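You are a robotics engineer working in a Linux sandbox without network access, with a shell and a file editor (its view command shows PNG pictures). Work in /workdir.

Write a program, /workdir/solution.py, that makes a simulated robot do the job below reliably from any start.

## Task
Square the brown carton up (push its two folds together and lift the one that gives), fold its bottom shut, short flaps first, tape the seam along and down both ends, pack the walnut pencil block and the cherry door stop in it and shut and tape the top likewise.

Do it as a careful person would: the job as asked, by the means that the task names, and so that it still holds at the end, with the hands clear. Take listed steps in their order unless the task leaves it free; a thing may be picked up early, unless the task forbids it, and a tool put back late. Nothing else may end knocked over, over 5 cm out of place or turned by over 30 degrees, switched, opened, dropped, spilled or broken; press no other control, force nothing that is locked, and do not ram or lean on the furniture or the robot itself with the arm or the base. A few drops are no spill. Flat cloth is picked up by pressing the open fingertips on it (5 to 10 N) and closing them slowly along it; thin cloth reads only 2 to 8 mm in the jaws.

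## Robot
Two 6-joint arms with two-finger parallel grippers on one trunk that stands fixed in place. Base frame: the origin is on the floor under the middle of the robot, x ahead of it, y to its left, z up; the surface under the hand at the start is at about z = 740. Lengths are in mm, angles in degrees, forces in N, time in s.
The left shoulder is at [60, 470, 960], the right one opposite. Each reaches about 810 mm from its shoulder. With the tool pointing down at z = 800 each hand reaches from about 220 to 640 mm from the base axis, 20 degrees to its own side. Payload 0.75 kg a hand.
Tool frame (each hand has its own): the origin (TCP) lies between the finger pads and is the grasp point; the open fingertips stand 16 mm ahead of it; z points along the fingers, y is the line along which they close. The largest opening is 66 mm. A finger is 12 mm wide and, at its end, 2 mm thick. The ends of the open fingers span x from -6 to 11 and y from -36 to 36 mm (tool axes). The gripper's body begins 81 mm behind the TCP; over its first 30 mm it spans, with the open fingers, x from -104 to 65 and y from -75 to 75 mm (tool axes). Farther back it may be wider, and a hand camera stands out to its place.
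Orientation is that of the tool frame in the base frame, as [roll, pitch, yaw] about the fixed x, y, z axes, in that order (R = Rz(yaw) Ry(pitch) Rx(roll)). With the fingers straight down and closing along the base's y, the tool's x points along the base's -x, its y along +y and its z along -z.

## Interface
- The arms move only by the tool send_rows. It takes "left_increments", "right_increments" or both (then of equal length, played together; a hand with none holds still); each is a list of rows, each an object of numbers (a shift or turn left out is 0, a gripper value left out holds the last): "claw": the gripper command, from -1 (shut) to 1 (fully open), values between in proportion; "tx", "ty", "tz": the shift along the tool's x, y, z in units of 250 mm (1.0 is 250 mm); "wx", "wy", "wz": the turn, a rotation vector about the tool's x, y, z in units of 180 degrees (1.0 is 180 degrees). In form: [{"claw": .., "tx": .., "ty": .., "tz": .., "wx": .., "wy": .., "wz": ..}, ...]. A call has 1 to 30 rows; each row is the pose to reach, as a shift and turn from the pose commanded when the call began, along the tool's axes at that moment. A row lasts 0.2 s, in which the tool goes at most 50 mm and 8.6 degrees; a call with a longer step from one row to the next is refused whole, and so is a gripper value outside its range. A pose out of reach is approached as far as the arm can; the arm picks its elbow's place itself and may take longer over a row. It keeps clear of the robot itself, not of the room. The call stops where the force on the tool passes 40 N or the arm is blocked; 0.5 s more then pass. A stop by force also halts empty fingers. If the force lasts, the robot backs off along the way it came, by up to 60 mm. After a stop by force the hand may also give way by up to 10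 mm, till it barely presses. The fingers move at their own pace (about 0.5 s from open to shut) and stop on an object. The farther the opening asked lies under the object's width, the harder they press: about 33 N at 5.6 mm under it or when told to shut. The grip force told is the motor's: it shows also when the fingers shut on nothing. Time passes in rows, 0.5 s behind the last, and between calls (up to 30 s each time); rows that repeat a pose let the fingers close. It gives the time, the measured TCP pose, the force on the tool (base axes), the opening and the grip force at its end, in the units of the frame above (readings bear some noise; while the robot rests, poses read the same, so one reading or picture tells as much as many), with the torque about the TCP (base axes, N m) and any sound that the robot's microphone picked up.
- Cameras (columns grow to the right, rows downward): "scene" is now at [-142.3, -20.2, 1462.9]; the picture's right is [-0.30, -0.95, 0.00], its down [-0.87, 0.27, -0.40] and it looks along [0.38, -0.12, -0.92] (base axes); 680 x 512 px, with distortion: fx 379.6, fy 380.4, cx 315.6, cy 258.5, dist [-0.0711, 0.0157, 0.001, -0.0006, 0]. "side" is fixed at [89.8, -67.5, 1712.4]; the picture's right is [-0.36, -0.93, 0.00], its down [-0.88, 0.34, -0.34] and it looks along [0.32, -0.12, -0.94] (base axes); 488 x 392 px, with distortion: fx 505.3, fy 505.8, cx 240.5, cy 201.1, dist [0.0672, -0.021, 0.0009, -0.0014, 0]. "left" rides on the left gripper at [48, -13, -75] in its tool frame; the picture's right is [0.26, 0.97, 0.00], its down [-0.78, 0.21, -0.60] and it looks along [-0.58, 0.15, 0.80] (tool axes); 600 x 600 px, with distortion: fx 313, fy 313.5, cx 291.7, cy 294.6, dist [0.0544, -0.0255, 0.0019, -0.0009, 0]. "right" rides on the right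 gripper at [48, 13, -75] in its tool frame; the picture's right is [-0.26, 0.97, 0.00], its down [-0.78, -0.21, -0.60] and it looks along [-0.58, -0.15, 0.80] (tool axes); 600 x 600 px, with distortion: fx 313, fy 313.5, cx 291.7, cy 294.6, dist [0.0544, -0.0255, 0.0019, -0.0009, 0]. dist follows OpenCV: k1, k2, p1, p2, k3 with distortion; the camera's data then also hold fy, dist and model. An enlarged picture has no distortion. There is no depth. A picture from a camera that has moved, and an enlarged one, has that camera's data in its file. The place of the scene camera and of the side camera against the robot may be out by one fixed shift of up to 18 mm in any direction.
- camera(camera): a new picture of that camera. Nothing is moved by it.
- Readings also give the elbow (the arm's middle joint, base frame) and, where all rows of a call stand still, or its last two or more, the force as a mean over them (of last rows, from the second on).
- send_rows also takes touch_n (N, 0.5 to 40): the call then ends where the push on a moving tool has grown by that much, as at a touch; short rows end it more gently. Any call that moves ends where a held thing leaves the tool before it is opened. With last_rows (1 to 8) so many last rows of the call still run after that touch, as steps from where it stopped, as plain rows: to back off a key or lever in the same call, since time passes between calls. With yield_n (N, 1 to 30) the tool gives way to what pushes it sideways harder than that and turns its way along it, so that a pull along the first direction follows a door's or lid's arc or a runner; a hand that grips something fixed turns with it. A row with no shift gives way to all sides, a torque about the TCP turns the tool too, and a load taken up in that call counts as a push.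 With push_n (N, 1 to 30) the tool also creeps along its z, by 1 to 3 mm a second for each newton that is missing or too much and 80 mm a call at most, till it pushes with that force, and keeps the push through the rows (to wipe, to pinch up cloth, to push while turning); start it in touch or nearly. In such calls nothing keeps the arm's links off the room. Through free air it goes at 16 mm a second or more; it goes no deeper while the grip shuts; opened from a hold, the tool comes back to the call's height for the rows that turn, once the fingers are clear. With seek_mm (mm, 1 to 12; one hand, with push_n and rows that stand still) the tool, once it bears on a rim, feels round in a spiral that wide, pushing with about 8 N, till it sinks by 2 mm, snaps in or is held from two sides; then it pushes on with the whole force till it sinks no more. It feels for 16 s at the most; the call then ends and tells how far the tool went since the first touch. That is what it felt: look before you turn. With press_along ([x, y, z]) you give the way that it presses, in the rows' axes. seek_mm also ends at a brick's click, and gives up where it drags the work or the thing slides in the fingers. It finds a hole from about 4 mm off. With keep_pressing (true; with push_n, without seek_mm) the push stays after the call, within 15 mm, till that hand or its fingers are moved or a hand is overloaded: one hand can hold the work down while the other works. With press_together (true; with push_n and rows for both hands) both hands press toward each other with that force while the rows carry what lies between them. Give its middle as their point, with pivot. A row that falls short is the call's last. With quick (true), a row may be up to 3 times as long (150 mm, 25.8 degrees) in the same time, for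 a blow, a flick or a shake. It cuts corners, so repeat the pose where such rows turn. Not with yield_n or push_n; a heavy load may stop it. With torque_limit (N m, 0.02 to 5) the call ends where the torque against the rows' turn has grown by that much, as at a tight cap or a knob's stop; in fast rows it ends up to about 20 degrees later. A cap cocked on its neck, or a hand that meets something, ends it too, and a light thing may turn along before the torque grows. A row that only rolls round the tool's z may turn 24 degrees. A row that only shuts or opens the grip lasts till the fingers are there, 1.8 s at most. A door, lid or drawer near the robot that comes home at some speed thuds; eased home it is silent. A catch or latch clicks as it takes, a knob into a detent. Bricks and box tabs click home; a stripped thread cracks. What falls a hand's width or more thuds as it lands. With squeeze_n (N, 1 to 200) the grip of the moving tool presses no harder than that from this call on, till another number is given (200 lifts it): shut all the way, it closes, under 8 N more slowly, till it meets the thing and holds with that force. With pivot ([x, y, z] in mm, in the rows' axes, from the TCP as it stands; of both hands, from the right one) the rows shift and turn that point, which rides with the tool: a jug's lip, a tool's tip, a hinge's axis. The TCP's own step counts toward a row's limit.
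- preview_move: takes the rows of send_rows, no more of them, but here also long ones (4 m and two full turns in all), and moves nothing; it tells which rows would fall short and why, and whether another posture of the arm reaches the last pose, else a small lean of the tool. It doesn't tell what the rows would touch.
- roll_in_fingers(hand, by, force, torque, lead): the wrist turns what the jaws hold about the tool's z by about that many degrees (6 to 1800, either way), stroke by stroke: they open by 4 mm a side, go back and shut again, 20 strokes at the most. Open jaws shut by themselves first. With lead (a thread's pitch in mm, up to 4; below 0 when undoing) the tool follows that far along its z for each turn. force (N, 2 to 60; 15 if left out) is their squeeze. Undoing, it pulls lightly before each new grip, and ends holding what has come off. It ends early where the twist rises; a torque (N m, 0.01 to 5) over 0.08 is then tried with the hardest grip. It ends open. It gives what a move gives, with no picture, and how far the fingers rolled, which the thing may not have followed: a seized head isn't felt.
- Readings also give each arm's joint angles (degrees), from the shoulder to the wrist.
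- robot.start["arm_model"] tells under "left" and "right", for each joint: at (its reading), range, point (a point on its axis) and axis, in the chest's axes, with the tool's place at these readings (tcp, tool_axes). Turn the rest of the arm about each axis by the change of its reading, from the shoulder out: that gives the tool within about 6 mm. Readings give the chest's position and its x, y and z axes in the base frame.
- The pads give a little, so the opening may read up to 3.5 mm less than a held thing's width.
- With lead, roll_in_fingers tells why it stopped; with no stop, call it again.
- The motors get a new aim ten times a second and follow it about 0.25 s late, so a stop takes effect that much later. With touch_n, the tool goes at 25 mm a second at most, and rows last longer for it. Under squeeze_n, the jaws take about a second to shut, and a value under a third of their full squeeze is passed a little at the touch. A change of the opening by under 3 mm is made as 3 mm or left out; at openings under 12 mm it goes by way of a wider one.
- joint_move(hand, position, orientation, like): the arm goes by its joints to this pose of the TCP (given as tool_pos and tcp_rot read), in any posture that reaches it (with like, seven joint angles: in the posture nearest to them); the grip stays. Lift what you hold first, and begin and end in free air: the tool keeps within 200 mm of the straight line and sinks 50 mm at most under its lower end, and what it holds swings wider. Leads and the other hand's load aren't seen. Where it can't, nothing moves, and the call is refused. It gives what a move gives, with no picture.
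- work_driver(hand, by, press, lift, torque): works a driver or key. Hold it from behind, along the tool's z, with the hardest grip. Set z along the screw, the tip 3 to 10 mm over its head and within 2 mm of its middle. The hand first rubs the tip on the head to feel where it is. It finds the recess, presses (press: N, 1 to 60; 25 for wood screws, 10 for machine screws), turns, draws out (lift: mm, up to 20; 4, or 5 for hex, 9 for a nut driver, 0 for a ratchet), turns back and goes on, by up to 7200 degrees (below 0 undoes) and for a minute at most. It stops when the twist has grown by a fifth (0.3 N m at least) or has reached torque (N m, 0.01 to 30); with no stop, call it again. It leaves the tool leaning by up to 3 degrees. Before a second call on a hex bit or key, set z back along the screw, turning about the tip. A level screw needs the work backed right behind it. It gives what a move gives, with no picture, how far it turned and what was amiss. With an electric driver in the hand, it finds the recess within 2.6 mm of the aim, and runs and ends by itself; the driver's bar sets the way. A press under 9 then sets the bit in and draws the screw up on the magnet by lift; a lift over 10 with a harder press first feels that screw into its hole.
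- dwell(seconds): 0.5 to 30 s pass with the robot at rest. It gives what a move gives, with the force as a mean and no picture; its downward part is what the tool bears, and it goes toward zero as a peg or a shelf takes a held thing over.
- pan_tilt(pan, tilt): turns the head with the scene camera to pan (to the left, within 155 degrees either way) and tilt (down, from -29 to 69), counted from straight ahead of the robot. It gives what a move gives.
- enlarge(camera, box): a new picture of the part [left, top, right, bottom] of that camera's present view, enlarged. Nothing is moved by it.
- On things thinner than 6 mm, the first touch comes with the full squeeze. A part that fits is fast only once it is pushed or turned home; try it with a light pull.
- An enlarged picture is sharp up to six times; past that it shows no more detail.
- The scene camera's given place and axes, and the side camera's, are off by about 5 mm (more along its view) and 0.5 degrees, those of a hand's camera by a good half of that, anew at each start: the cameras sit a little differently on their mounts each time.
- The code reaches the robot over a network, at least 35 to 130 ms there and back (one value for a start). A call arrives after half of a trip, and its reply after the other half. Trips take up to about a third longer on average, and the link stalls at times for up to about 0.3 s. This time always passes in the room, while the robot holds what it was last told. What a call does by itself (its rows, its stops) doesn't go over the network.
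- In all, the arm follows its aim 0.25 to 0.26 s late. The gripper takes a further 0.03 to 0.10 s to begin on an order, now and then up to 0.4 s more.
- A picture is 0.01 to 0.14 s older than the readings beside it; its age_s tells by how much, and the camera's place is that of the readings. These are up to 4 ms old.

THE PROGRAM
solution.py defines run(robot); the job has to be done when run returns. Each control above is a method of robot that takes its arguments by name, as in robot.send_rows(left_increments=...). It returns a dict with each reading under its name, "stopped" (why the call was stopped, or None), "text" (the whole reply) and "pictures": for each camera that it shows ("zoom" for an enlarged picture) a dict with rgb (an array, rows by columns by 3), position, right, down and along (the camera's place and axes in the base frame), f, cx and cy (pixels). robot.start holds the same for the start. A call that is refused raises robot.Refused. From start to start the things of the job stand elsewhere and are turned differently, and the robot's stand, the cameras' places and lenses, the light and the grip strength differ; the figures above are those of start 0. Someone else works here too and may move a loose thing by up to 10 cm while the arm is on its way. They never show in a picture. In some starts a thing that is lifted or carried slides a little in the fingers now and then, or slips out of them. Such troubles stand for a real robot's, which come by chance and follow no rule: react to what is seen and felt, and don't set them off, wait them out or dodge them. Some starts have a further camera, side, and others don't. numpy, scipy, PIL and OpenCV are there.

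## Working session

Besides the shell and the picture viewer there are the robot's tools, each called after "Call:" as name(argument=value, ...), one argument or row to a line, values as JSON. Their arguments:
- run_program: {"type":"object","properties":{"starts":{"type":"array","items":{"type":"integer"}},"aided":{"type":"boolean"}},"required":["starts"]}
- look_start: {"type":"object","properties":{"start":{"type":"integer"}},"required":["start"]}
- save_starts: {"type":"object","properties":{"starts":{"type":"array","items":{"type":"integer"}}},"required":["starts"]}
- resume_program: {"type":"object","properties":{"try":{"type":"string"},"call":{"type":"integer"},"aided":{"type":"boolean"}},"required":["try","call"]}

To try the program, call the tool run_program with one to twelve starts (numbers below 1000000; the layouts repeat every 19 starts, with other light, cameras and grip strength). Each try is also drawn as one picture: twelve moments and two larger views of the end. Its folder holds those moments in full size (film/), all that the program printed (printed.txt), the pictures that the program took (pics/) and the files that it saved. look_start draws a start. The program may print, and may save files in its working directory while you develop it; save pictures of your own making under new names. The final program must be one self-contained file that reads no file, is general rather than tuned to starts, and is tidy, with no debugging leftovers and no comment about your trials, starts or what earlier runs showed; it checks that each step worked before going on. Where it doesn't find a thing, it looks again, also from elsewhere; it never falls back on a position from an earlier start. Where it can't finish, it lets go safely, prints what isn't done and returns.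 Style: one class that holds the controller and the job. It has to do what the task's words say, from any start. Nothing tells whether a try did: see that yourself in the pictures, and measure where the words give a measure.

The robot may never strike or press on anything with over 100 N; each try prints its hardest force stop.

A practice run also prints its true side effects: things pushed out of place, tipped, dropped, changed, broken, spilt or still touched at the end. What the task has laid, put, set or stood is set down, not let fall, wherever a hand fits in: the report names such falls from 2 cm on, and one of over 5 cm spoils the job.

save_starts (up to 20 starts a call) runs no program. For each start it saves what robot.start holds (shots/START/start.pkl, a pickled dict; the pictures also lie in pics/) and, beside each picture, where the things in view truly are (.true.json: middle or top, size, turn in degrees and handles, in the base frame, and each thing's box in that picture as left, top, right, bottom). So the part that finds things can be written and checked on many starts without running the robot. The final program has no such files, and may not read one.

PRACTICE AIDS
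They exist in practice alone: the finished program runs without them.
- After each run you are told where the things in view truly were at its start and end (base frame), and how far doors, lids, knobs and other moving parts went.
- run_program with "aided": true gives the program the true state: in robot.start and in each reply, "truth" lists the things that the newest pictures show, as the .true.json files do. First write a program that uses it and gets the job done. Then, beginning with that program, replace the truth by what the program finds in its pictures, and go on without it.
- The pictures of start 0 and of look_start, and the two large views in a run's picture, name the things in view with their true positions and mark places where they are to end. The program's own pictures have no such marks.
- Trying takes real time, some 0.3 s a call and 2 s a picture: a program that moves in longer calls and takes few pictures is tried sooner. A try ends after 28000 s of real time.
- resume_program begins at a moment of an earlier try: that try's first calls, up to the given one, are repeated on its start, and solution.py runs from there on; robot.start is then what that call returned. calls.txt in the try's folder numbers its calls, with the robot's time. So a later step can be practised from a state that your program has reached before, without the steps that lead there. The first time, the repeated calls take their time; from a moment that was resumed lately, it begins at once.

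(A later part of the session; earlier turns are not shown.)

Call:
run_program(
  starts=[281,282,283,284,285,286,287,288,289,290],
)

```text
start 281: the program ran to its end; ended at 2039 s after 913 calls; force stops 0; side effects: none; picture: runs/123_start281/film.png
truly, at the start (base frame, mm): brown carton middle [445.0, -130.0, 742.0], turned -90.0 degrees; walnut pencil block middle [553.0, 168.0, 759.0], turned -99.0 degrees; brown carton inside top [400.0, -130.0, 818.0], turned -90.0 degrees; cherry door stop middle [381.0, 168.0, 757.0], turned 78.0 degrees; brown carton left bottom flap middle [360.0, -100.0, 748.0], turned to 0.0 degrees (shut 90.0, open 0.0); brown carton front bottom flap middle [356.0, -130.0, 742.0], turned to 0.0 degrees (shut 90.0, open 0.0); brown carton left wall middle [445.0, -100.0, 748.0], turned to 2.0 degrees (shut 90.0, open 0.0); brown carton back bottom flap middle [356.0, -280.0, 751.0], turned to 0.0 degrees (shut 90.0, open 0.0); brown carton back wall middle [445.0, -280.0, 751.0], turned to 178.0 degrees (shut 90.0, open 0.0); brown carton left top flap middle [530.0, -100.0, 748.0], turned to 0.0 degrees (shut 90.0, open 0.0); brown carton front top flap middle [534.0, -130.0, 742.0], turned to 0.0 degrees (shut 90.0, open 0.0); brown carton back top flap middle [534.0, -280.0, 751.0], turned to 0.0 degrees (shut 90.0, open 0.0); red tape gun middle [465.0, -480.0, 769.0], turned 0.0 degrees; carton leaflet middle [745.0, -130.0, 873.0], turned -90.0 degrees
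truly, at the end (base frame, mm): brown carton middle [486.0, -148.0, 792.0], turned -91.0 degrees; walnut pencil block middle [403.0, -130.0, 765.0], turned 175.0 degrees; brown carton inside top [409.0, -146.0, 748.0], turned -91.0 degrees; cherry door stop middle [405.0, -173.0, 763.0], turned -2.0 degrees; red tape gun middle [474.0, -468.0, 769.0], turned 7.0 degrees; brown carton right wall middle [407.0, -255.0, 792.0], turned to 88.8 degrees (shut 90.0, open 0.0); blue buffing cloth middle [651.0, 405.0, 758.0], its own corners [[542.0, 376.0, 741.0], [650.0, 402.0, 741.0], [771.0, 472.0, 741.0], [674.0, 341.0, 741.0]], 26% lying open; brown carton right top flap middle [407.0, -217.0, 839.0], turned to 90.0 degrees (shut 90.0, open 0.0); brown carton left wall middle [411.0, -41.0, 792.0], turned to 88.8 degrees (shut 90.0, open 0.0)
truly, parts that move: brown carton left bottom flap turns from 90 (shut) to 0 (open) degrees: 0 at the start, 0 to 137.7 on the way, 89.7 at the end; brown carton front bottom flap turns from 90 (shut) to 0 (open) degrees: 0 at the start, -3.2 to 90.3 on the way, 90 at the end; brown carton left wall turns from 90 (shut) to 0 (open) degrees: 2 at the start, 2 to 134 on the way, 88.8 at the end; brown carton back bottom flap turns from 90 (shut) to 0 (open) degrees: 0 at the start, -14 to 90.3 on the way, 90 at the end; brown carton back wall turns from 90 (shut) to 0 (open) degrees: 178 at the start, 46 to 178 on the way, 91.2 at the end; brown carton left top flap turns from 90 (shut) to 0 (open) degrees: 0 at the start, 0 to 135.1 on the way, 90 at the end; brown carton front top flap turns from 90 (shut) to 0 (open) degrees: 0 at the start, -0.7 to 90.3 on the way, 90.3 at the end; brown carton back top flap turns from 90 (shut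) to 0 (open) degrees: 0 at the start, -13.7 to 90.3 on the way, 90.3 at the end
The carton is packed and taped.

start 282: the program ran to its end; ended at 2123 s after 950 calls; force stops 0; side effects: none; picture: runs/123_start282/film.png
truly, at the start (base frame, mm): brown carton middle [521.0, -337.0, 742.0], turned -92.0 degrees; walnut pencil block middle [579.0, 45.0, 759.0], turned 11.0 degrees; brown carton inside top [476.0, -336.0, 818.0], turned -92.0 degrees; cherry door stop middle [408.0, 71.0, 757.0], turned -91.0 degrees; brown carton left bottom flap middle [437.0, -305.0, 748.0], turned to 0.0 degrees (shut 90.0, open 0.0); brown carton front bottom flap middle [432.0, -335.0, 742.0], turned to 0.0 degrees (shut 90.0, open 0.0); brown carton back bottom flap middle [428.0, -485.0, 751.0], turned to 0.0 degrees (shut 90.0, open 0.0); brown carton left wall middle [521.0, -307.0, 748.0], turned to 2.0 degrees (shut 90.0, open 0.0); brown carton back wall middle [517.0, -487.0, 751.0], turned to 178.0 degrees (shut 90.0, open 0.0); brown carton right bottom flap middle [431.0, -515.0, 744.0], turned to -0.0 degrees (shut 90.0, open 0.0); brown carton right wall middle [516.0, -518.0, 744.0], turned to 2.0 degrees (shut 90.0, open 0.0); brown carton left top flap middle [606.0, -310.0, 748.0], turned to 0.0 degrees (shut 90.0, open 0.0); brown carton front top flap middle [610.0, -340.0, 742.0], turned to 0.0 degrees (shut 90.0, open 0.0); brown carton back top flap middle [606.0, -490.0, 751.0], turned to 0.0 degrees (shut 90.0, open 0.0); red tape gun middle [489.0, -673.0, 769.0], turned -2.0 degrees; carton leaflet middle [807.0, -301.0, 873.0], turned -93.0 degrees
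truly, at the end (base frame, mm): brown carton middle [453.0, -154.0, 792.0], turned -93.0 degrees; walnut pencil block middle [371.0, -136.0, 765.0], turned -6.0 degrees; brown carton inside top [377.0, -150.0, 748.0], turned -93.0 degrees; cherry door stop middle [370.0, -179.0, 764.0], turned -4.0 degrees; red tape gun middle [492.0, -669.0, 769.0], turned 2.0 degrees; brown carton right wall middle [372.0, -258.0, 792.0], turned to 89.0 degrees (shut 90.0, open 0.0); brown carton right top flap middle [373.0, -220.0, 839.0], turned to 90.0 degrees (shut 90.0, open 0.0); brown carton left wall middle [381.0, -45.0, 792.0], turned to 89.0 degrees (shut 90.0, open 0.0)
truly, parts that move: brown carton left bottom flap turns from 90 (shut) to 0 (open) degrees: 0 at the start, -0.1 to 137.7 on the way, 89.7 at the end; brown carton front bottom flap turns from 90 (shut) to 0 (open) degrees: 0 at the start, -2.6 to 90.3 on the way, 90 at the end; brown carton back bottom flap turns from 90 (shut) to 0 (open) degrees: 0 at the start, -13.9 to 90.3 on the way, 90 at the end; brown carton left wall turns from 90 (shut) to 0 (open) degrees: 2 at the start, 2 to 135 on the way, 89 at the end; brown carton back wall turns from 90 (shut) to 0 (open) degrees: 178 at the start, 45 to 178 on the way, 91 at the end; brown carton right bottom flap turns from 90 (shut) to 0 (open) degrees: -0 at the start, -0 to 136.5 on the way, 89.7 at the end; brown carton right wall turns from 90 (shut) to 0 (open) degrees: 2 at the start, 2 to 135 on the way, 89 at the end; brown carton left top flap turns from 90 (shut) to 0 (open) degrees: 0 at the start, 0 to 131.5 on the way, 90 at the end
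The carton is packed and taped.

start 283: the program ran to its end; ended at 2090 s after 899 calls; force stops 0; side effects: none; picture: runs/123_start283/film.png
truly, at the start (base frame, mm): brown carton middle [473.0, -161.0, 742.0], turned -96.0 degrees; walnut pencil block middle [560.0, 239.0, 759.0], turned 33.0 degrees; brown carton inside top [429.0, -156.0, 818.0], turned -96.0 degrees; cherry door stop middle [387.0, 183.0, 757.0], turned -175.0 degrees; brown carton left bottom flap middle [392.0, -122.0, 748.0], turned to 0.0 degrees (shut 90.0, open 0.0); brown carton front bottom flap middle [385.0, -152.0, 742.0], turned to 0.0 degrees (shut 90.0, open 0.0); brown carton back bottom flap middle [369.0, -301.0, 751.0], turned to 0.0 degrees (shut 90.0, open 0.0); brown carton left wall middle [477.0, -131.0, 748.0], turned to 2.0 degrees (shut 90.0, open 0.0); brown carton back wall middle [458.0, -310.0, 751.0], turned to 178.0 degrees (shut 90.0, open 0.0); brown carton left top flap middle [561.0, -140.0, 748.0], turned to 0.0 degrees (shut 90.0, open 0.0); brown carton front top flap middle [562.0, -171.0, 742.0], turned to 0.0 degrees (shut 90.0, open 0.0); brown carton back top flap middle [546.0, -320.0, 751.0], turned to 0.0 degrees (shut 90.0, open 0.0)
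truly, at the end (base frame, mm): brown carton middle [456.0, -150.0, 792.0], turned -93.0 degrees; walnut pencil block middle [368.0, -130.0, 765.0], turned -7.0 degrees; brown carton inside top [379.0, -146.0, 748.0], turned -93.0 degrees; cherry door stop middle [370.0, -172.0, 763.0], turned -3.0 degrees; red tape gun middle [439.0, -495.0, 769.0], turned 1.0 degrees; brown carton right wall middle [373.0, -255.0, 792.0], turned to 88.4 degrees (shut 90.0, open 0.0); blue buffing cloth middle [651.0, 405.0, 758.0], its own corners [[542.0, 376.0, 741.0], [650.0, 402.0, 741.0], [771.0, 472.0, 741.0], [674.0, 341.0, 741.0]], 26% lying open; brown carton right top flap middle [375.0, -216.0, 839.0], turned to 90.0 degrees (shut 90.0, open 0.0); brown carton left wall middle [385.0, -41.0, 792.0], turned to 88.4 degrees (shut 90.0, open 0.0)
truly, parts that move: brown carton left bottom flap turns from 90 (shut) to 0 (open) degrees: 0 at the start, 0 to 137.4 on the way, 89.7 at the end; brown carton front bottom flap turns from 90 (shut) to 0 (open) degrees: 0 at the start, -2.2 to 90.3 on the way, 90 at the end; brown carton back bottom flap turns from 90 (shut) to 0 (open) degrees: 0 at the start, -13.7 to 90.3 on the way, 90 at the end; brown carton left wall turns from 90 (shut) to 0 (open) degrees: 2 at the start, 2 to 135 on the way, 88.4 at the end; brown carton back wall turns from 90 (shut) to 0 (open) degrees: 178 at the start, 45 to 178 on the way, 91.6 at the end; brown carton left top flap turns from 90 (shut) to 0 (open) degrees: 0 at the start, 0 to 136.2 on the way, 90 at the end; brown carton front top flap turns from 90 (shut) to 0 (open) degrees: 0 at the start, -2.9 to 90.3 on the way, 90.3 at the end; brown carton back top flap turns from 90 (shut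) to 0 (open) degrees: 0 at the start, -13.2 to 90.3 on the way, 90.3 at the end
Trying to shut the bottom and tape half of it: the tape gun has slipped out of the hand
Trying to pack the pencil block and the door stop: the door stop is no longer where it was
The carton is packed and taped.

start 284: the program ran to its end; ended at 2059 s after 928 calls; force stops 0; side effects: none; picture: runs/123_start284/film.png
truly, at the start (base frame, mm): brown carton middle [405.0, -165.0, 742.0], turned -94.0 degrees; walnut pencil block middle [480.0, 151.0, 759.0], turned -35.0 degrees; brown carton inside top [360.0, -162.0, 818.0], turned -94.0 degrees; cherry door stop middle [310.0, 54.0, 757.0], turned 175.0 degrees; brown carton back top flap middle [484.0, -320.0, 751.0], turned to 0.0 degrees (shut 90.0, open 0.0); brown carton back wall middle [395.0, -314.0, 751.0], turned to 178.0 degrees (shut 90.0, open 0.0); brown carton right bottom flap middle [308.0, -339.0, 744.0], turned to -0.0 degrees (shut 90.0, open 0.0); brown carton back bottom flap middle [306.0, -308.0, 751.0], turned to 0.0 degrees (shut 90.0, open 0.0); red tape gun middle [415.0, -580.0, 769.0], turned 0.0 degrees; brown carton front top flap middle [494.0, -171.0, 742.0], turned to 0.0 degrees (shut 90.0, open 0.0); carton leaflet middle [695.0, -230.0, 873.0], turned -90.0 degrees; brown carton left top flap middle [492.0, -140.0, 748.0], turned to 0.0 degrees (shut 90.0, open 0.0); brown carton left wall middle [407.0, -135.0, 748.0], turned to 2.0 degrees (shut 90.0, open 0.0); brown carton left bottom flap middle [322.0, -129.0, 748.0], turned to 0.0 degrees (shut 90.0, open 0.0); brown carton front bottom flap middle [316.0, -159.0, 742.0], turned to 0.0 degrees (shut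 90.0, open 0.0); blue buffing cloth middle [601.0, 305.0, 758.0], its own corners [[492.0, 276.0, 741.0], [600.0, 302.0, 741.0], [721.0, 372.0, 741.0], [624.0, 241.0, 741.0]], 26% lying open
truly, at the end (base frame, mm): brown carton middle [474.0, -155.0, 792.0], turned -95.0 degrees; walnut pencil block middle [391.0, -129.0, 765.0], turned 173.0 degrees; brown carton inside top [397.0, -149.0, 748.0], turned -95.0 degrees; cherry door stop middle [390.0, -171.0, 763.0], turned -4.0 degrees; red tape gun middle [414.0, -573.0, 769.0], turned 5.0 degrees; blue buffing cloth middle [601.0, 305.0, 758.0], its own corners [[492.0, 276.0, 741.0], [600.0, 302.0, 741.0], [721.0, 372.0, 741.0], [624.0, 241.0, 741.0]], 26% lying open; brown carton right wall middle [388.0, -256.0, 792.0], turned to 88.9 degrees (shut 90.0, open 0.0); brown carton right top flap middle [391.0, -218.0, 839.0], turned to 90.0 degrees (shut 90.0, open 0.0); brown carton left wall middle [406.0, -43.0, 792.0], turned to 88.9 degrees (shut 90.0, open 0.0)
truly, parts that move: brown carton back top flap turns from 90 (shut) to 0 (open) degrees: 0 at the start, -13.4 to 90.4 on the way, 90.3 at the end; brown carton back wall turns from 90 (shut) to 0 (open) degrees: 178 at the start, 45 to 178 on the way, 91.1 at the end; brown carton right bottom flap turns from 90 (shut) to 0 (open) degrees: -0 at the start, -0 to 137 on the way, 89.7 at the end; brown carton back bottom flap turns from 90 (shut) to 0 (open) degrees: 0 at the start, -13.9 to 90.3 on the way, 90 at the end; brown carton front top flap turns from 90 (shut) to 0 (open) degrees: 0 at the start, -2.6 to 90.4 on the way, 90.3 at the end; brown carton left top flap turns from 90 (shut) to 0 (open) degrees: 0 at the start, 0 to 136.6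 on the way, 90 at the end; brown carton left wall turns from 90 (shut) to 0 (open) degrees: 2 at the start, 2 to 135 on the way, 88.9 at the end; brown carton left bottom flap turns from 90 (shut) to 0 (open) degrees: 0 at the start, 0 to 137.3 on the way, 89.7 at the end
Trying to pack the pencil block and the door stop: the door stop is no longer where it was
Trying to shut the top and tape half of it: the tape gun has slipped out of the hand
The carton is packed and taped.

start 285: the program ran to its end; ended at 2173 s after 965 calls; force stops 0; side effects: none; picture: runs/123_start285/film.png
truly, at the start (base frame, mm): brown carton middle [345.0, -280.0, 742.0], turned -90.0 degrees; walnut pencil block middle [436.0, 89.0, 759.0], turned 95.0 degrees; brown carton inside top [300.0, -280.0, 818.0], turned -90.0 degrees; cherry door stop middle [293.0, 77.0, 757.0], turned -125.0 degrees; brown carton back wall middle [345.0, -430.0, 751.0], turned to 178.0 degrees (shut 90.0, open 0.0); brown carton left bottom flap middle [260.0, -250.0, 748.0], turned to 0.0 degrees (shut 90.0, open 0.0); brown carton back bottom flap middle [256.0, -430.0, 751.0], turned to 0.0 degrees (shut 90.0, open 0.0); brown carton left wall middle [345.0, -250.0, 748.0], turned to 2.0 degrees (shut 90.0, open 0.0); brown carton back top flap middle [434.0, -430.0, 751.0], turned to 0.0 degrees (shut 90.0, open 0.0); brown carton front bottom flap middle [256.0, -280.0, 742.0], turned to 0.0 degrees (shut 90.0, open 0.0); brown carton left top flap middle [430.0, -250.0, 748.0], turned to 0.0 degrees (shut 90.0, open 0.0); brown carton front top flap middle [434.0, -280.0, 742.0], turned to 0.0 degrees (shut 90.0, open 0.0); red tape gun middle [365.0, -630.0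, 769.0], turned 0.0 degrees; carton leaflet middle [645.0, -280.0, 873.0], turned -90.0 degrees; blue buffing cloth middle [551.0, 255.0, 758.0], its own corners [[442.0, 226.0, 741.0], [550.0, 252.0, 741.0], [671.0, 322.0, 741.0], [574.0, 191.0, 741.0]], 26% lying open
truly, at the end (base frame, mm): brown carton middle [471.0, -147.0, 792.0], turned -91.0 degrees; walnut pencil block middle [382.0, -128.0, 765.0], turned 175.0 degrees; brown carton inside top [394.0, -145.0, 748.0], turned -91.0 degrees; cherry door stop middle [388.0, -171.0, 763.0], turned -2.0 degrees; red tape gun middle [370.0, -629.0, 769.0], turned 5.0 degrees; blue buffing cloth middle [551.0, 255.0, 758.0], its own corners [[442.0, 226.0, 741.0], [550.0, 252.0, 741.0], [671.0, 322.0, 741.0], [574.0, 191.0, 741.0]], 26% lying open; brown carton right wall middle [391.0, -253.0, 792.0], turned to 89.2 degrees (shut 90.0, open 0.0); brown carton right top flap middle [392.0, -215.0, 839.0], turned to 90.0 degrees (shut 90.0, open 0.0); brown carton left wall middle [396.0, -39.0, 792.0], turned to 89.2 degrees (shut 90.0, open 0.0)
truly, parts that move: brown carton back wall turns from 90 (shut) to 0 (open) degrees: 178 at the start, 45.1 to 178 on the way, 90.8 at the end; brown carton left bottom flap turns from 90 (shut) to 0 (open) degrees: 0 at the start, 0 to 137.6 on the way, 89.7 at the end; brown carton back bottom flap turns from 90 (shut) to 0 (open) degrees: 0 at the start, -14.7 to 90.4 on the way, 90 at the end; brown carton left wall turns from 90 (shut) to 0 (open) degrees: 2 at the start, 2 to 134.9 on the way, 89.2 at the end; brown carton back top flap turns from 90 (shut) to 0 (open) degrees: 0 at the start, -13.2 to 90.3 on the way, 90.3 at the end; brown carton front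 bottom flap turns from 90 (shut) to 0 (open) degrees: 0 at the start, -1.5 to 90.4 on the way, 90 at the end; brown carton left top flap turns from 90 (shut) to 0 (open) degrees: 0 at the start, -0.2 to 132.6 on the way, 90 at the end; brown carton front top flap turns from 90 (shut) to 0 (open) degrees: 0 at the start, 0 to 90.3 on the way, 90.3 at the end
Trying to pack the pencil block and the door stop: the door stop has slipped out of the hand
Trying to pack the pencil block and the door stop: the pencil block is no longer where it was
The carton is packed and taped.

start 286: the program ran to its end; ended at 2227 s after 1000 calls; force stops 0; side effects: none; picture: runs/123_start286/film.png
truly, at the start (base frame, mm): brown carton middle [377.0, -370.0, 742.0], turned -54.0 degrees; walnut pencil block middle [551.0, 74.0, 759.0], turned 132.0 degrees; brown carton inside top [341.0, -397.0, 819.0], turned -54.0 degrees; cherry door stop middle [350.0, 52.0, 757.0], turned 126.0 degrees; brown carton left bottom flap middle [291.0, -396.0, 749.0], turned to 0.0 degrees (shut 90.0, open 0.0); brown carton left wall middle [360.0, -346.0, 749.0], turned to 2.0 degrees (shut 90.0, open 0.0); brown carton front bottom flap middle [305.0, -422.0, 742.0], turned to 0.0 degrees (shut 90.0, open 0.0); brown carton left top flap middle [428.0, -296.0, 749.0], turned to 0.0 degrees (shut 90.0, open 0.0); brown carton front top flap middle [449.0, -318.0, 742.0], turned to 0.0 degrees (shut 90.0, open 0.0); brown carton back bottom flap middle [393.0, -544.0, 751.0], turned to 0.2 degrees (shut 90.0, open 0.0); brown carton back wall middle [465.0, -492.0, 751.0], turned to 178.0 degrees (shut 90.0, open 0.0); brown carton right bottom flap middle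 [414.0, -566.0, 744.0], turned to -0.0 degrees (shut 90.0, open 0.0); brown carton back top flap middle [537.0, -440.0, 751.0], turned to 0.0 degrees (shut 90.0, open 0.0); brown carton right top flap middle [551.0, -467.0, 744.0], turned to -0.0 degrees (shut 90.0, open 0.0); red tape gun middle [491.0, -648.0, 769.0], turned -12.0 degrees; blue buffing cloth middle [651.0, 255.0, 758.0], its own corners [[542.0, 226.0, 741.0], [650.0, 252.0, 741.0], [771.0, 322.0, 741.0], [674.0, 191.0, 741.0]], 26% lying open
truly, at the end (base frame, mm): brown carton middle [497.0, -157.0, 792.0], turned -94.0 degrees; walnut pencil block middle [410.0, -135.0, 765.0], turned 172.0 degrees; brown carton inside top [420.0, -152.0, 748.0], turned -94.0 degrees; cherry door stop middle [417.0, -178.0, 763.0], turned -5.0 degrees; red tape gun middle [488.0, -646.0, 769.0], turned -12.0 degrees; brown carton right wall middle [413.0, -261.0, 792.0], turned to 88.3 degrees (shut 90.0, open 0.0); blue buffing cloth middle [651.0, 255.0, 758.0], its own corners [[542.0, 226.0, 741.0], [650.0, 252.0, 741.0], [771.0, 322.0, 741.0], [674.0, 191.0, 741.0]], 26% lying open; brown carton right top flap middle [414.0, -223.0, 839.0], turned to 90.0 degrees (shut 90.0, open 0.0)
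truly, parts that move: brown carton left bottom flap turns from 90 (shut) to 0 (open) degrees: 0 at the start, 0 to 137 on the way, 89.7 at the end; brown carton left wall turns from 90 (shut) to 0 (open) degrees: 2 at the start, 2 to 133.9 on the way, 88.3 at the end; brown carton front bottom flap turns from 90 (shut) to 0 (open) degrees: 0 at the start, -1.5 to 90.3 on the way, 90 at the end; brown carton left top flap turns from 90 (shut) to 0 (open) degrees: 0 at the start, -0.7 to 132 on the way, 90 at the end; brown carton front top flap turns from 90 (shut) to 0 (open) degrees: 0 at the start, -2.5 to 90.3 on the way, 90.3 at the end; brown carton back bottom flap turns from 90 (shut) to 0 (open) degrees: 0.2 at the start, -12.9 to 90.3 on the way, 90 at the end; brown carton back wall turns from 90 (shut) to 0 (open) degrees: 178 at the start, 46.1 to 178 on the way, 91.7 at the end; brown carton right bottom flap turns from 90 (shut) to 0 (open) degrees: -0 at the start, -0.1 to 135.3 on the way, 89.7 at the end
Trying to shut the top and tape half of it: the tape gun has slipped out of the hand
The carton is packed and taped.

start 287: the program ran to its end; ended at 2537 s after 1118 calls; force stops 0; side effects: none; picture: runs/123_start287/film.png
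truly, at the start (base frame, mm): brown carton middle [369.0, -103.0, 742.0], turned -67.0 degrees; walnut pencil block middle [475.0, 256.0, 759.0], turned 136.0 degrees; brown carton inside top [328.0, -121.0, 818.0], turned -67.0 degrees; cherry door stop middle [298.0, 239.0, 757.0], turned 174.0 degrees; brown carton left wall middle [357.0, -75.0, 748.0], turned to 2.0 degrees (shut 90.0, open 0.0); brown carton left bottom flap middle [279.0, -109.0, 748.0], turned to 0.0 degrees (shut 90.0, open 0.0); brown carton front bottom flap middle [287.0, -138.0, 742.0], turned to 0.0 degrees (shut 90.0, open 0.0); brown carton left top flap middle [435.0, -41.0, 748.0], turned to 0.0 degrees (shut 90.0, open 0.0); brown carton front top flap middle [450.0, -67.0, 742.0], turned to 0.0 degrees (shut 90.0, open 0.0); brown carton back wall middle [428.0, -240.0, 751.0], turned to 178.0 degrees (shut 90.0, open 0.0); brown carton back bottom flap middle [347.0, -276.0, 751.0], turned to 0.0 degrees (shut 90.0, open 0.0); brown carton back top flap middle [510.0, -205.0, 751.0], turned to 0.0 degrees (shut 90.0, open 0.0); brown carton right bottom flap middle [363.0, -302.0, 744.0], turned to -0.0 degrees (shut 90.0, open 0.0); brown carton right top flap middle [518.0, -234.0, 744.0], turned to -0.0 degrees (shut 90.0, open 0.0); red tape gun middle [395.0, -408.0, 769.0], turned -20.0 degrees; carton leaflet middle [709.0, -60.0, 873.0], turned -81.0 degrees
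truly, at the end (base frame, mm): brown carton middle [455.0, -145.0, 792.0], turned -94.0 degrees; walnut pencil block middle [371.0, -124.0, 765.0], turned 171.0 degrees; brown carton inside top [378.0, -140.0, 748.0], turned -94.0 degrees; cherry door stop middle [372.0, -166.0, 763.0], turned -5.0 degrees; red tape gun middle [397.0, -398.0, 769.0], turned -16.0 degrees; blue buffing cloth middle [601.0, 455.0, 758.0], its own corners [[492.0, 426.0, 741.0], [600.0, 452.0, 741.0], [721.0, 522.0, 741.0], [624.0, 391.0, 741.0]], 26% lying open; brown carton right wall middle [371.0, -249.0, 792.0], turned to 88.0 degrees (shut 90.0, open 0.0); brown carton right top flap middle [372.0, -211.0, 839.0], turned to 90.0 degrees (shut 90.0, open 0.0); brown carton left wall middle [386.0, -36.0, 792.0], turned to 88.0 degrees (shut 90.0, open 0.0)
truly, parts that move: brown carton left wall turns from 90 (shut) to 0 (open) degrees: 2 at the start, 2 to 134.2 on the way, 88 at the end; brown carton left bottom flap turns from 90 (shut) to 0 (open) degrees: 0 at the start, -1.3 to 137 on the way, 89.7 at the end; brown carton front bottom flap turns from 90 (shut) to 0 (open) degrees: 0 at the start, -4.5 to 90.3 on the way, 90 at the end; brown carton left top flap turns from 90 (shut) to 0 (open) degrees: 0 at the start, 0 to 136.7 on the way, 90 at the end; brown carton front top flap turns from 90 (shut) to 0 (open) degrees: 0 at the start, -2.5 to 90.3 on the way, 90.3 at the end; brown carton back wall turns from 90 (shut) to 0 (open) degrees: 178 at the start, 45.8 to 178 on the way, 92 at the end; brown carton back bottom flap turns from 90 (shut) to 0 (open) degrees: 0 at the start, -13.9 to 90.3 on the way, 90 at the end; brown carton back top flap turns from 90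 (shut) to 0 (open) degrees: 0 at the start, -13.8 to 90.3 on the way, 90.3 at the end
Trying to square the carton up: no fold of the carton gives
Trying to tape the other half of the bottom: the tape gun has slipped out of the hand
Trying to pack the pencil block and the door stop: the pencil block has slipped out of the hand
The carton is packed and taped.

start 288: the program ran to its end; ended at 2152 s after 955 calls; force stops 1, the hardest at 44 N; side effects: none; picture: runs/123_start288/film.png
truly, at the start (base frame, mm): brown carton middle [434.0, -149.0, 742.0], turned -112.0 degrees; walnut pencil block middle [444.0, 143.0, 759.0], turned -122.0 degrees; brown carton inside top [393.0, -133.0, 818.0], turned -112.0 degrees; cherry door stop middle [318.0, 141.0, 757.0], turned -94.0 degrees; brown carton back bottom flap middle [296.0, -256.0, 751.0], turned to 0.0 degrees (shut 90.0, open 0.0); brown carton back wall middle [379.0, -289.0, 751.0], turned to 178.0 degrees (shut 90.0, open 0.0); brown carton left bottom flap middle [366.0, -90.0, 748.0], turned to 0.0 degrees (shut 90.0, open 0.0); brown carton front bottom flap middle [352.0, -117.0, 742.0], turned to 0.0 degrees (shut 90.0, open 0.0); brown carton left wall middle [445.0, -121.0, 748.0], turned to 2.0 degrees (shut 90.0, open 0.0); brown carton back top flap middle [461.0, -321.0, 751.0], turned to 0.0 degrees (shut 90.0, open 0.0); brown carton front top flap middle [517.0, -182.0, 742.0], turned to 0.0 degrees (shut 90.0, open 0.0); brown carton left top flap middle [524.0, -153.0, 748.0], turned to 0.0 degrees (shut 90.0, open 0.0); carton leaflet middle [702.0, -127.0, 873.0], turned -106.0 degrees; blue buffing cloth middle [601.0, 355.0, 758.0], its own corners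 [[492.0, 326.0, 741.0], [600.0, 352.0, 741.0], [721.0, 422.0, 741.0], [624.0, 291.0, 741.0]], 26% lying open
truly, at the end (base frame, mm): brown carton middle [448.0, -142.0, 792.0], turned -91.0 degrees; walnut pencil block middle [358.0, -122.0, 765.0], turned -2.0 degrees; brown carton inside top [371.0, -140.0, 748.0], turned -91.0 degrees; cherry door stop middle [373.0, -166.0, 763.0], turned -1.0 degrees; red tape gun middle [437.0, -582.0, 769.0], turned 24.0 degrees; blue buffing cloth middle [601.0, 355.0, 758.0], its own corners [[492.0, 326.0, 741.0], [600.0, 352.0, 741.0], [721.0, 422.0, 741.0], [624.0, 291.0, 741.0]], 26% lying open; brown carton right wall middle [368.0, -248.0, 792.0], turned to 88.9 degrees (shut 90.0, open 0.0); brown carton right top flap middle [369.0, -210.0, 839.0], turned to 90.0 degrees (shut 90.0, open 0.0); brown carton left wall middle [373.0, -34.0, 792.0], turned to 88.9 degrees (shut 90.0, open 0.0)
truly, parts that move: brown carton back bottom flap turns from 90 (shut) to 0 (open) degrees: 0 at the start, -14.7 to 90.4 on the way, 90 at the end; brown carton back wall turns from 90 (shut) to 0 (open) degrees: 178 at the start, 45 to 178 on the way, 91.1 at the end; brown carton left bottom flap turns from 90 (shut) to 0 (open) degrees: 0 at the start, 0 to 137.2 on the way, 89.7 at the end; brown carton front bottom flap turns from 90 (shut) to 0 (open) degrees: 0 at the start, -2.3 to 90.3 on the way, 90 at the end; brown carton left wall turns from 90 (shut) to 0 (open) degrees: 2 at the start, 2 to 135 on the way, 88.9 at the end; brown carton back top flap turns from 90 (shut) to 0 (open) degrees: 0 at the start, -14 to 90.3 on the way, 90.3 at the end; brown carton front top flap turns from 90 (shut) to 0 (open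) degrees: 0 at the start, -2.4 to 90.3 on the way, 90.3 at the end; brown carton left top flap turns from 90 (shut) to 0 (open) degrees: 0 at the start, 0 to 137 on the way, 90 at the end
Trying to bring the carton within reach: the door stop is no longer where it was
Trying to square the carton up: a move was stopped: stopped in row 2 (right hand): the force on the tool passed its limit at 44 N (the readings are from after the stop); the commanded pose is now the measured one
The carton is packed and taped.

start 289: the program ran to its end; ended at 2198 s after 990 calls; force stops 0; side effects: none; picture: runs/123_start289/film.png
truly, at the start (base frame, mm): brown carton middle [391.0, -243.0, 742.0], turned -88.0 degrees; walnut pencil block middle [467.0, 45.0, 759.0], turned -92.0 degrees; brown carton inside top [346.0, -245.0, 818.0], turned -88.0 degrees; cherry door stop middle [304.0, 158.0, 757.0], turned -165.0 degrees; brown carton back wall middle [396.0, -393.0, 751.0], turned to 178.0 degrees (shut 90.0, open 0.0); brown carton left wall middle [390.0, -213.0, 748.0], turned to 2.0 degrees (shut 90.0, open 0.0); brown carton back bottom flap middle [308.0, -396.0, 751.0], turned to 0.0 degrees (shut 90.0, open 0.0); brown carton front bottom flap middle [302.0, -247.0, 742.0], turned to 0.0 degrees (shut 90.0, open 0.0); brown carton left bottom flap middle [305.0, -216.0, 748.0], turned to 0.0 degrees (shut 90.0, open 0.0); brown carton right wall middle [397.0, -423.0, 744.0], turned to 2.0 degrees (shut 90.0, open 0.0); brown carton back top flap middle [485.0, -390.0, 751.0], turned to 0.0 degrees (shut 90.0, open 0.0); brown carton front top flap middle [480.0, -240.0, 742.0], turned to 0.0 degrees (shut 90.0, open 0.0); brown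 carton left top flap middle [475.0, -210.0, 748.0], turned to 0.0 degrees (shut 90.0, open 0.0); brown carton right bottom flap middle [313.0, -426.0, 744.0], turned to -0.0 degrees (shut 90.0, open 0.0); red tape gun middle [415.0, -580.0, 769.0], turned 0.0 degrees; carton leaflet middle [695.0, -230.0, 873.0], turned -90.0 degrees
truly, at the end (base frame, mm): brown carton middle [433.0, -145.0, 792.0], turned -92.0 degrees; walnut pencil block middle [339.0, -123.0, 765.0], turned -5.0 degrees; brown carton inside top [356.0, -142.0, 748.0], turned -92.0 degrees; cherry door stop middle [354.0, -167.0, 763.0], turned -2.0 degrees; red tape gun middle [419.0, -572.0, 769.0], turned 5.0 degrees; blue buffing cloth middle [601.0, 305.0, 758.0], its own corners [[492.0, 276.0, 741.0], [600.0, 302.0, 741.0], [721.0, 372.0, 741.0], [624.0, 241.0, 741.0]], 26% lying open; brown carton right wall middle [352.0, -249.0, 792.0], turned to 89.2 degrees (shut 90.0, open 0.0); brown carton right top flap middle [353.0, -211.0, 839.0], turned to 90.0 degrees (shut 90.0, open 0.0); brown carton left wall middle [360.0, -36.0, 792.0], turned to 89.2 degrees (shut 90.0, open 0.0); brown carton left top flap middle [359.0, -74.0, 839.0], turned to 90.0 degrees (shut 90.0, open 0.0)
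truly, parts that move: brown carton back wall turns from 90 (shut) to 0 (open) degrees: 178 at the start, 45 to 178 on the way, 90.8 at the end; brown carton left wall turns from 90 (shut) to 0 (open) degrees: 2 at the start, 2 to 135 on the way, 89.2 at the end; brown carton back bottom flap turns from 90 (shut) to 0 (open) degrees: 0 at the start, -13.6 to 90.4 on the way, 90 at the end; brown carton front bottom flap turns from 90 (shut) to 0 (open) degrees: 0 at the start, -2.1 to 90.4 on the way, 90 at the end; brown carton left bottom flap turns from 90 (shut) to 0 (open) degrees: 0 at the start, 0 to 137.8 on the way, 89.7 at the end; brown carton right wall turns from 90 (shut) to 0 (open) degrees: 2 at the start, 2 to 135 on the way, 89.2 at the end; brown carton back top flap turns from 90 (shut) to 0 (open) degrees: 0 at the start, -13.9 to 90.3 on the way, 90.3 at the end; brown carton front top flap turns from 90 (shut) to 0 (open) degrees: 0 at the start, 0 to 90.3 on the way, 90.3 at the end
Trying to pack the pencil block and the door stop: the door stop is no longer where it was
The carton is packed and taped.

start 290: the program ran to its end; ended at 1928 s after 849 calls; force stops 0; side effects: none; picture: runs/123_start290/film.png
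truly, at the start (base frame, mm): brown carton middle [347.0, -29.0, 742.0], turned -66.0 degrees; walnut pencil block middle [469.0, 221.0, 759.0], turned -94.0 degrees; brown carton inside top [306.0, -48.0, 818.0], turned -66.0 degrees; cherry door stop middle [339.0, 231.0, 757.0], turned 16.0 degrees; brown carton back bottom flap middle [327.0, -203.0, 751.0], turned to 0.0 degrees (shut 90.0, open 0.0); brown carton back wall middle [408.0, -166.0, 751.0], turned to 178.0 degrees (shut 90.0, open 0.0); brown carton front bottom flap middle [266.0, -66.0, 742.0], turned to 0.0 degrees (shut 90.0, open 0.0); brown carton left bottom flap middle [257.0, -37.0, 748.0], turned to 0.0 degrees (shut 90.0, open 0.0); brown carton left wall middle [335.0, -2.0, 748.0], turned to 2.0 degrees (shut 90.0, open 0.0); brown carton back top flap middle [489.0, -130.0, 751.0], turned to 0.0 degrees (shut 90.0, open 0.0); brown carton front top flap middle [428.0, 7.0, 742.0], turned to 0.0 degrees (shut 90.0, open 0.0); brown carton left top flap middle [412.0, 33.0, 748.0], turned to 0.0 degrees (shut 90.0, open 0.0); carton leaflet middle [702.0, -95.0, 873.0], turned -93.0 degrees; blue buffing cloth middle [601.0, 405.0, 758.0], its own corners [[492.0, 376.0, 741.0], [600.0, 402.0, 741.0], [721.0, 472.0, 741.0], [624.0, 341.0, 741.0]], 26% lying open
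truly, at the end (base frame, mm): brown carton middle [473.0, -149.0, 792.0], turned -94.0 degrees; walnut pencil block middle [385.0, -126.0, 765.0], turned -7.0 degrees; brown carton inside top [397.0, -143.0, 748.0], turned -94.0 degrees; cherry door stop middle [389.0, -170.0, 763.0], turned -4.0 degrees; red tape gun middle [440.0, -501.0, 769.0], turned 12.0 degrees; blue buffing cloth middle [601.0, 405.0, 758.0], its own corners [[492.0, 376.0, 741.0], [600.0, 402.0, 741.0], [721.0, 472.0, 741.0], [624.0, 341.0, 741.0]], 26% lying open; brown carton right wall middle [388.0, -252.0, 792.0], turned to 88.2 degrees (shut 90.0, open 0.0); brown carton right top flap middle [390.0, -214.0, 839.0], turned to 90.0 degrees (shut 90.0, open 0.0); brown carton left wall middle [404.0, -39.0, 792.0], turned to 88.2 degrees (shut 90.0, open 0.0)
truly, parts that move: brown carton back bottom flap turns from 90 (shut) to 0 (open) degrees: 0 at the start, -13.9 to 90.3 on the way, 90 at the end; brown carton back wall turns from 90 (shut) to 0 (open) degrees: 178 at the start, 45 to 178 on the way, 91.8 at the end; brown carton front bottom flap turns from 90 (shut) to 0 (open) degrees: 0 at the start, -2.1 to 90.3 on the way, 90 at the end; brown carton left bottom flap turns from 90 (shut) to 0 (open) degrees: 0 at the start, -0.2 to 137.2 on the way, 89.7 at the end; brown carton left wall turns from 90 (shut) to 0 (open) degrees: 2 at the start, 2 to 135 on the way, 88.2 at the end; brown carton back top flap turns from 90 (shut) to 0 (open) degrees: 0 at the start, -13.4 to 90.3 on the way, 90.3 at the end; brown carton front top flap turns from 90 (shut) to 0 (open) degrees: 0 at the start, -0.1 to 90.3 on the way, 90.3 at the end; brown carton left top flap turns from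 90 (shut) to 0 (open) degrees: 0 at the start, 0 to 132.2 on the way, 90 at the end
The carton is packed and taped.
```

```bash
cd /workdir && cmp solution.py /tmp/sol_E.py && echo same && cat /tmp/vf.py && python3 /tmp/vf.py 123 281 282 283 284 285 && cp /tmp/m.png /tmp/m_a.png && python3 /tmp/vf.py 123 286 287 288 289 290 && cp /tmp/m.png /tmp/m_b.png
```

```text
same
import sys,glob,json,os
from PIL import Image,ImageDraw
run=sys.argv[1]; starts=sys.argv[2:]; W=260; rows=[]
num=lambda f:int(os.path.basename(f).split('_')[0])
for s in starts:
    d='/workdir/runs/%s_start%s/pics/'%(run,s); T=[]; I=[]
    for f in sorted(glob.glob(d+'*right.json'),key=num):
        j=json.load(open(f))
        if num(f)>280 and j['right'][0]<-.85 and j['along'][1]>.7: T.append(f[:-4]+'png')
        if num(f)>280 and j['along'][2]<-.85 and j['along'][1]<-.08 and j['position'][1]>-230 and j['position'][2]<1080: I.append(f[:-4]+'png')
    rows.append((s,[sorted(glob.glob(d+'*zoom.png'),key=num)[-1]]+I[-1:]+T))
cols=max(len(T) for s,T in rows); im=Image.new('RGB',(W*cols,W*len(rows)))
for r,(s,T) in enumerate(rows):
    for c,f in enumerate(T):
        p=Image.open(f)
        if c>1: p=p.crop((80,0,520,440))
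        im.paste(p.resize((W,W)),(c*W,r*W)); ImageDraw.Draw(im).text((3+c*W,r*W+3),'%s/%d'%(s,num(f)),fill='yellow')
im.save('/tmp/m.png'); print(im.size)
(1560, 1300)
(2080, 1300)
```

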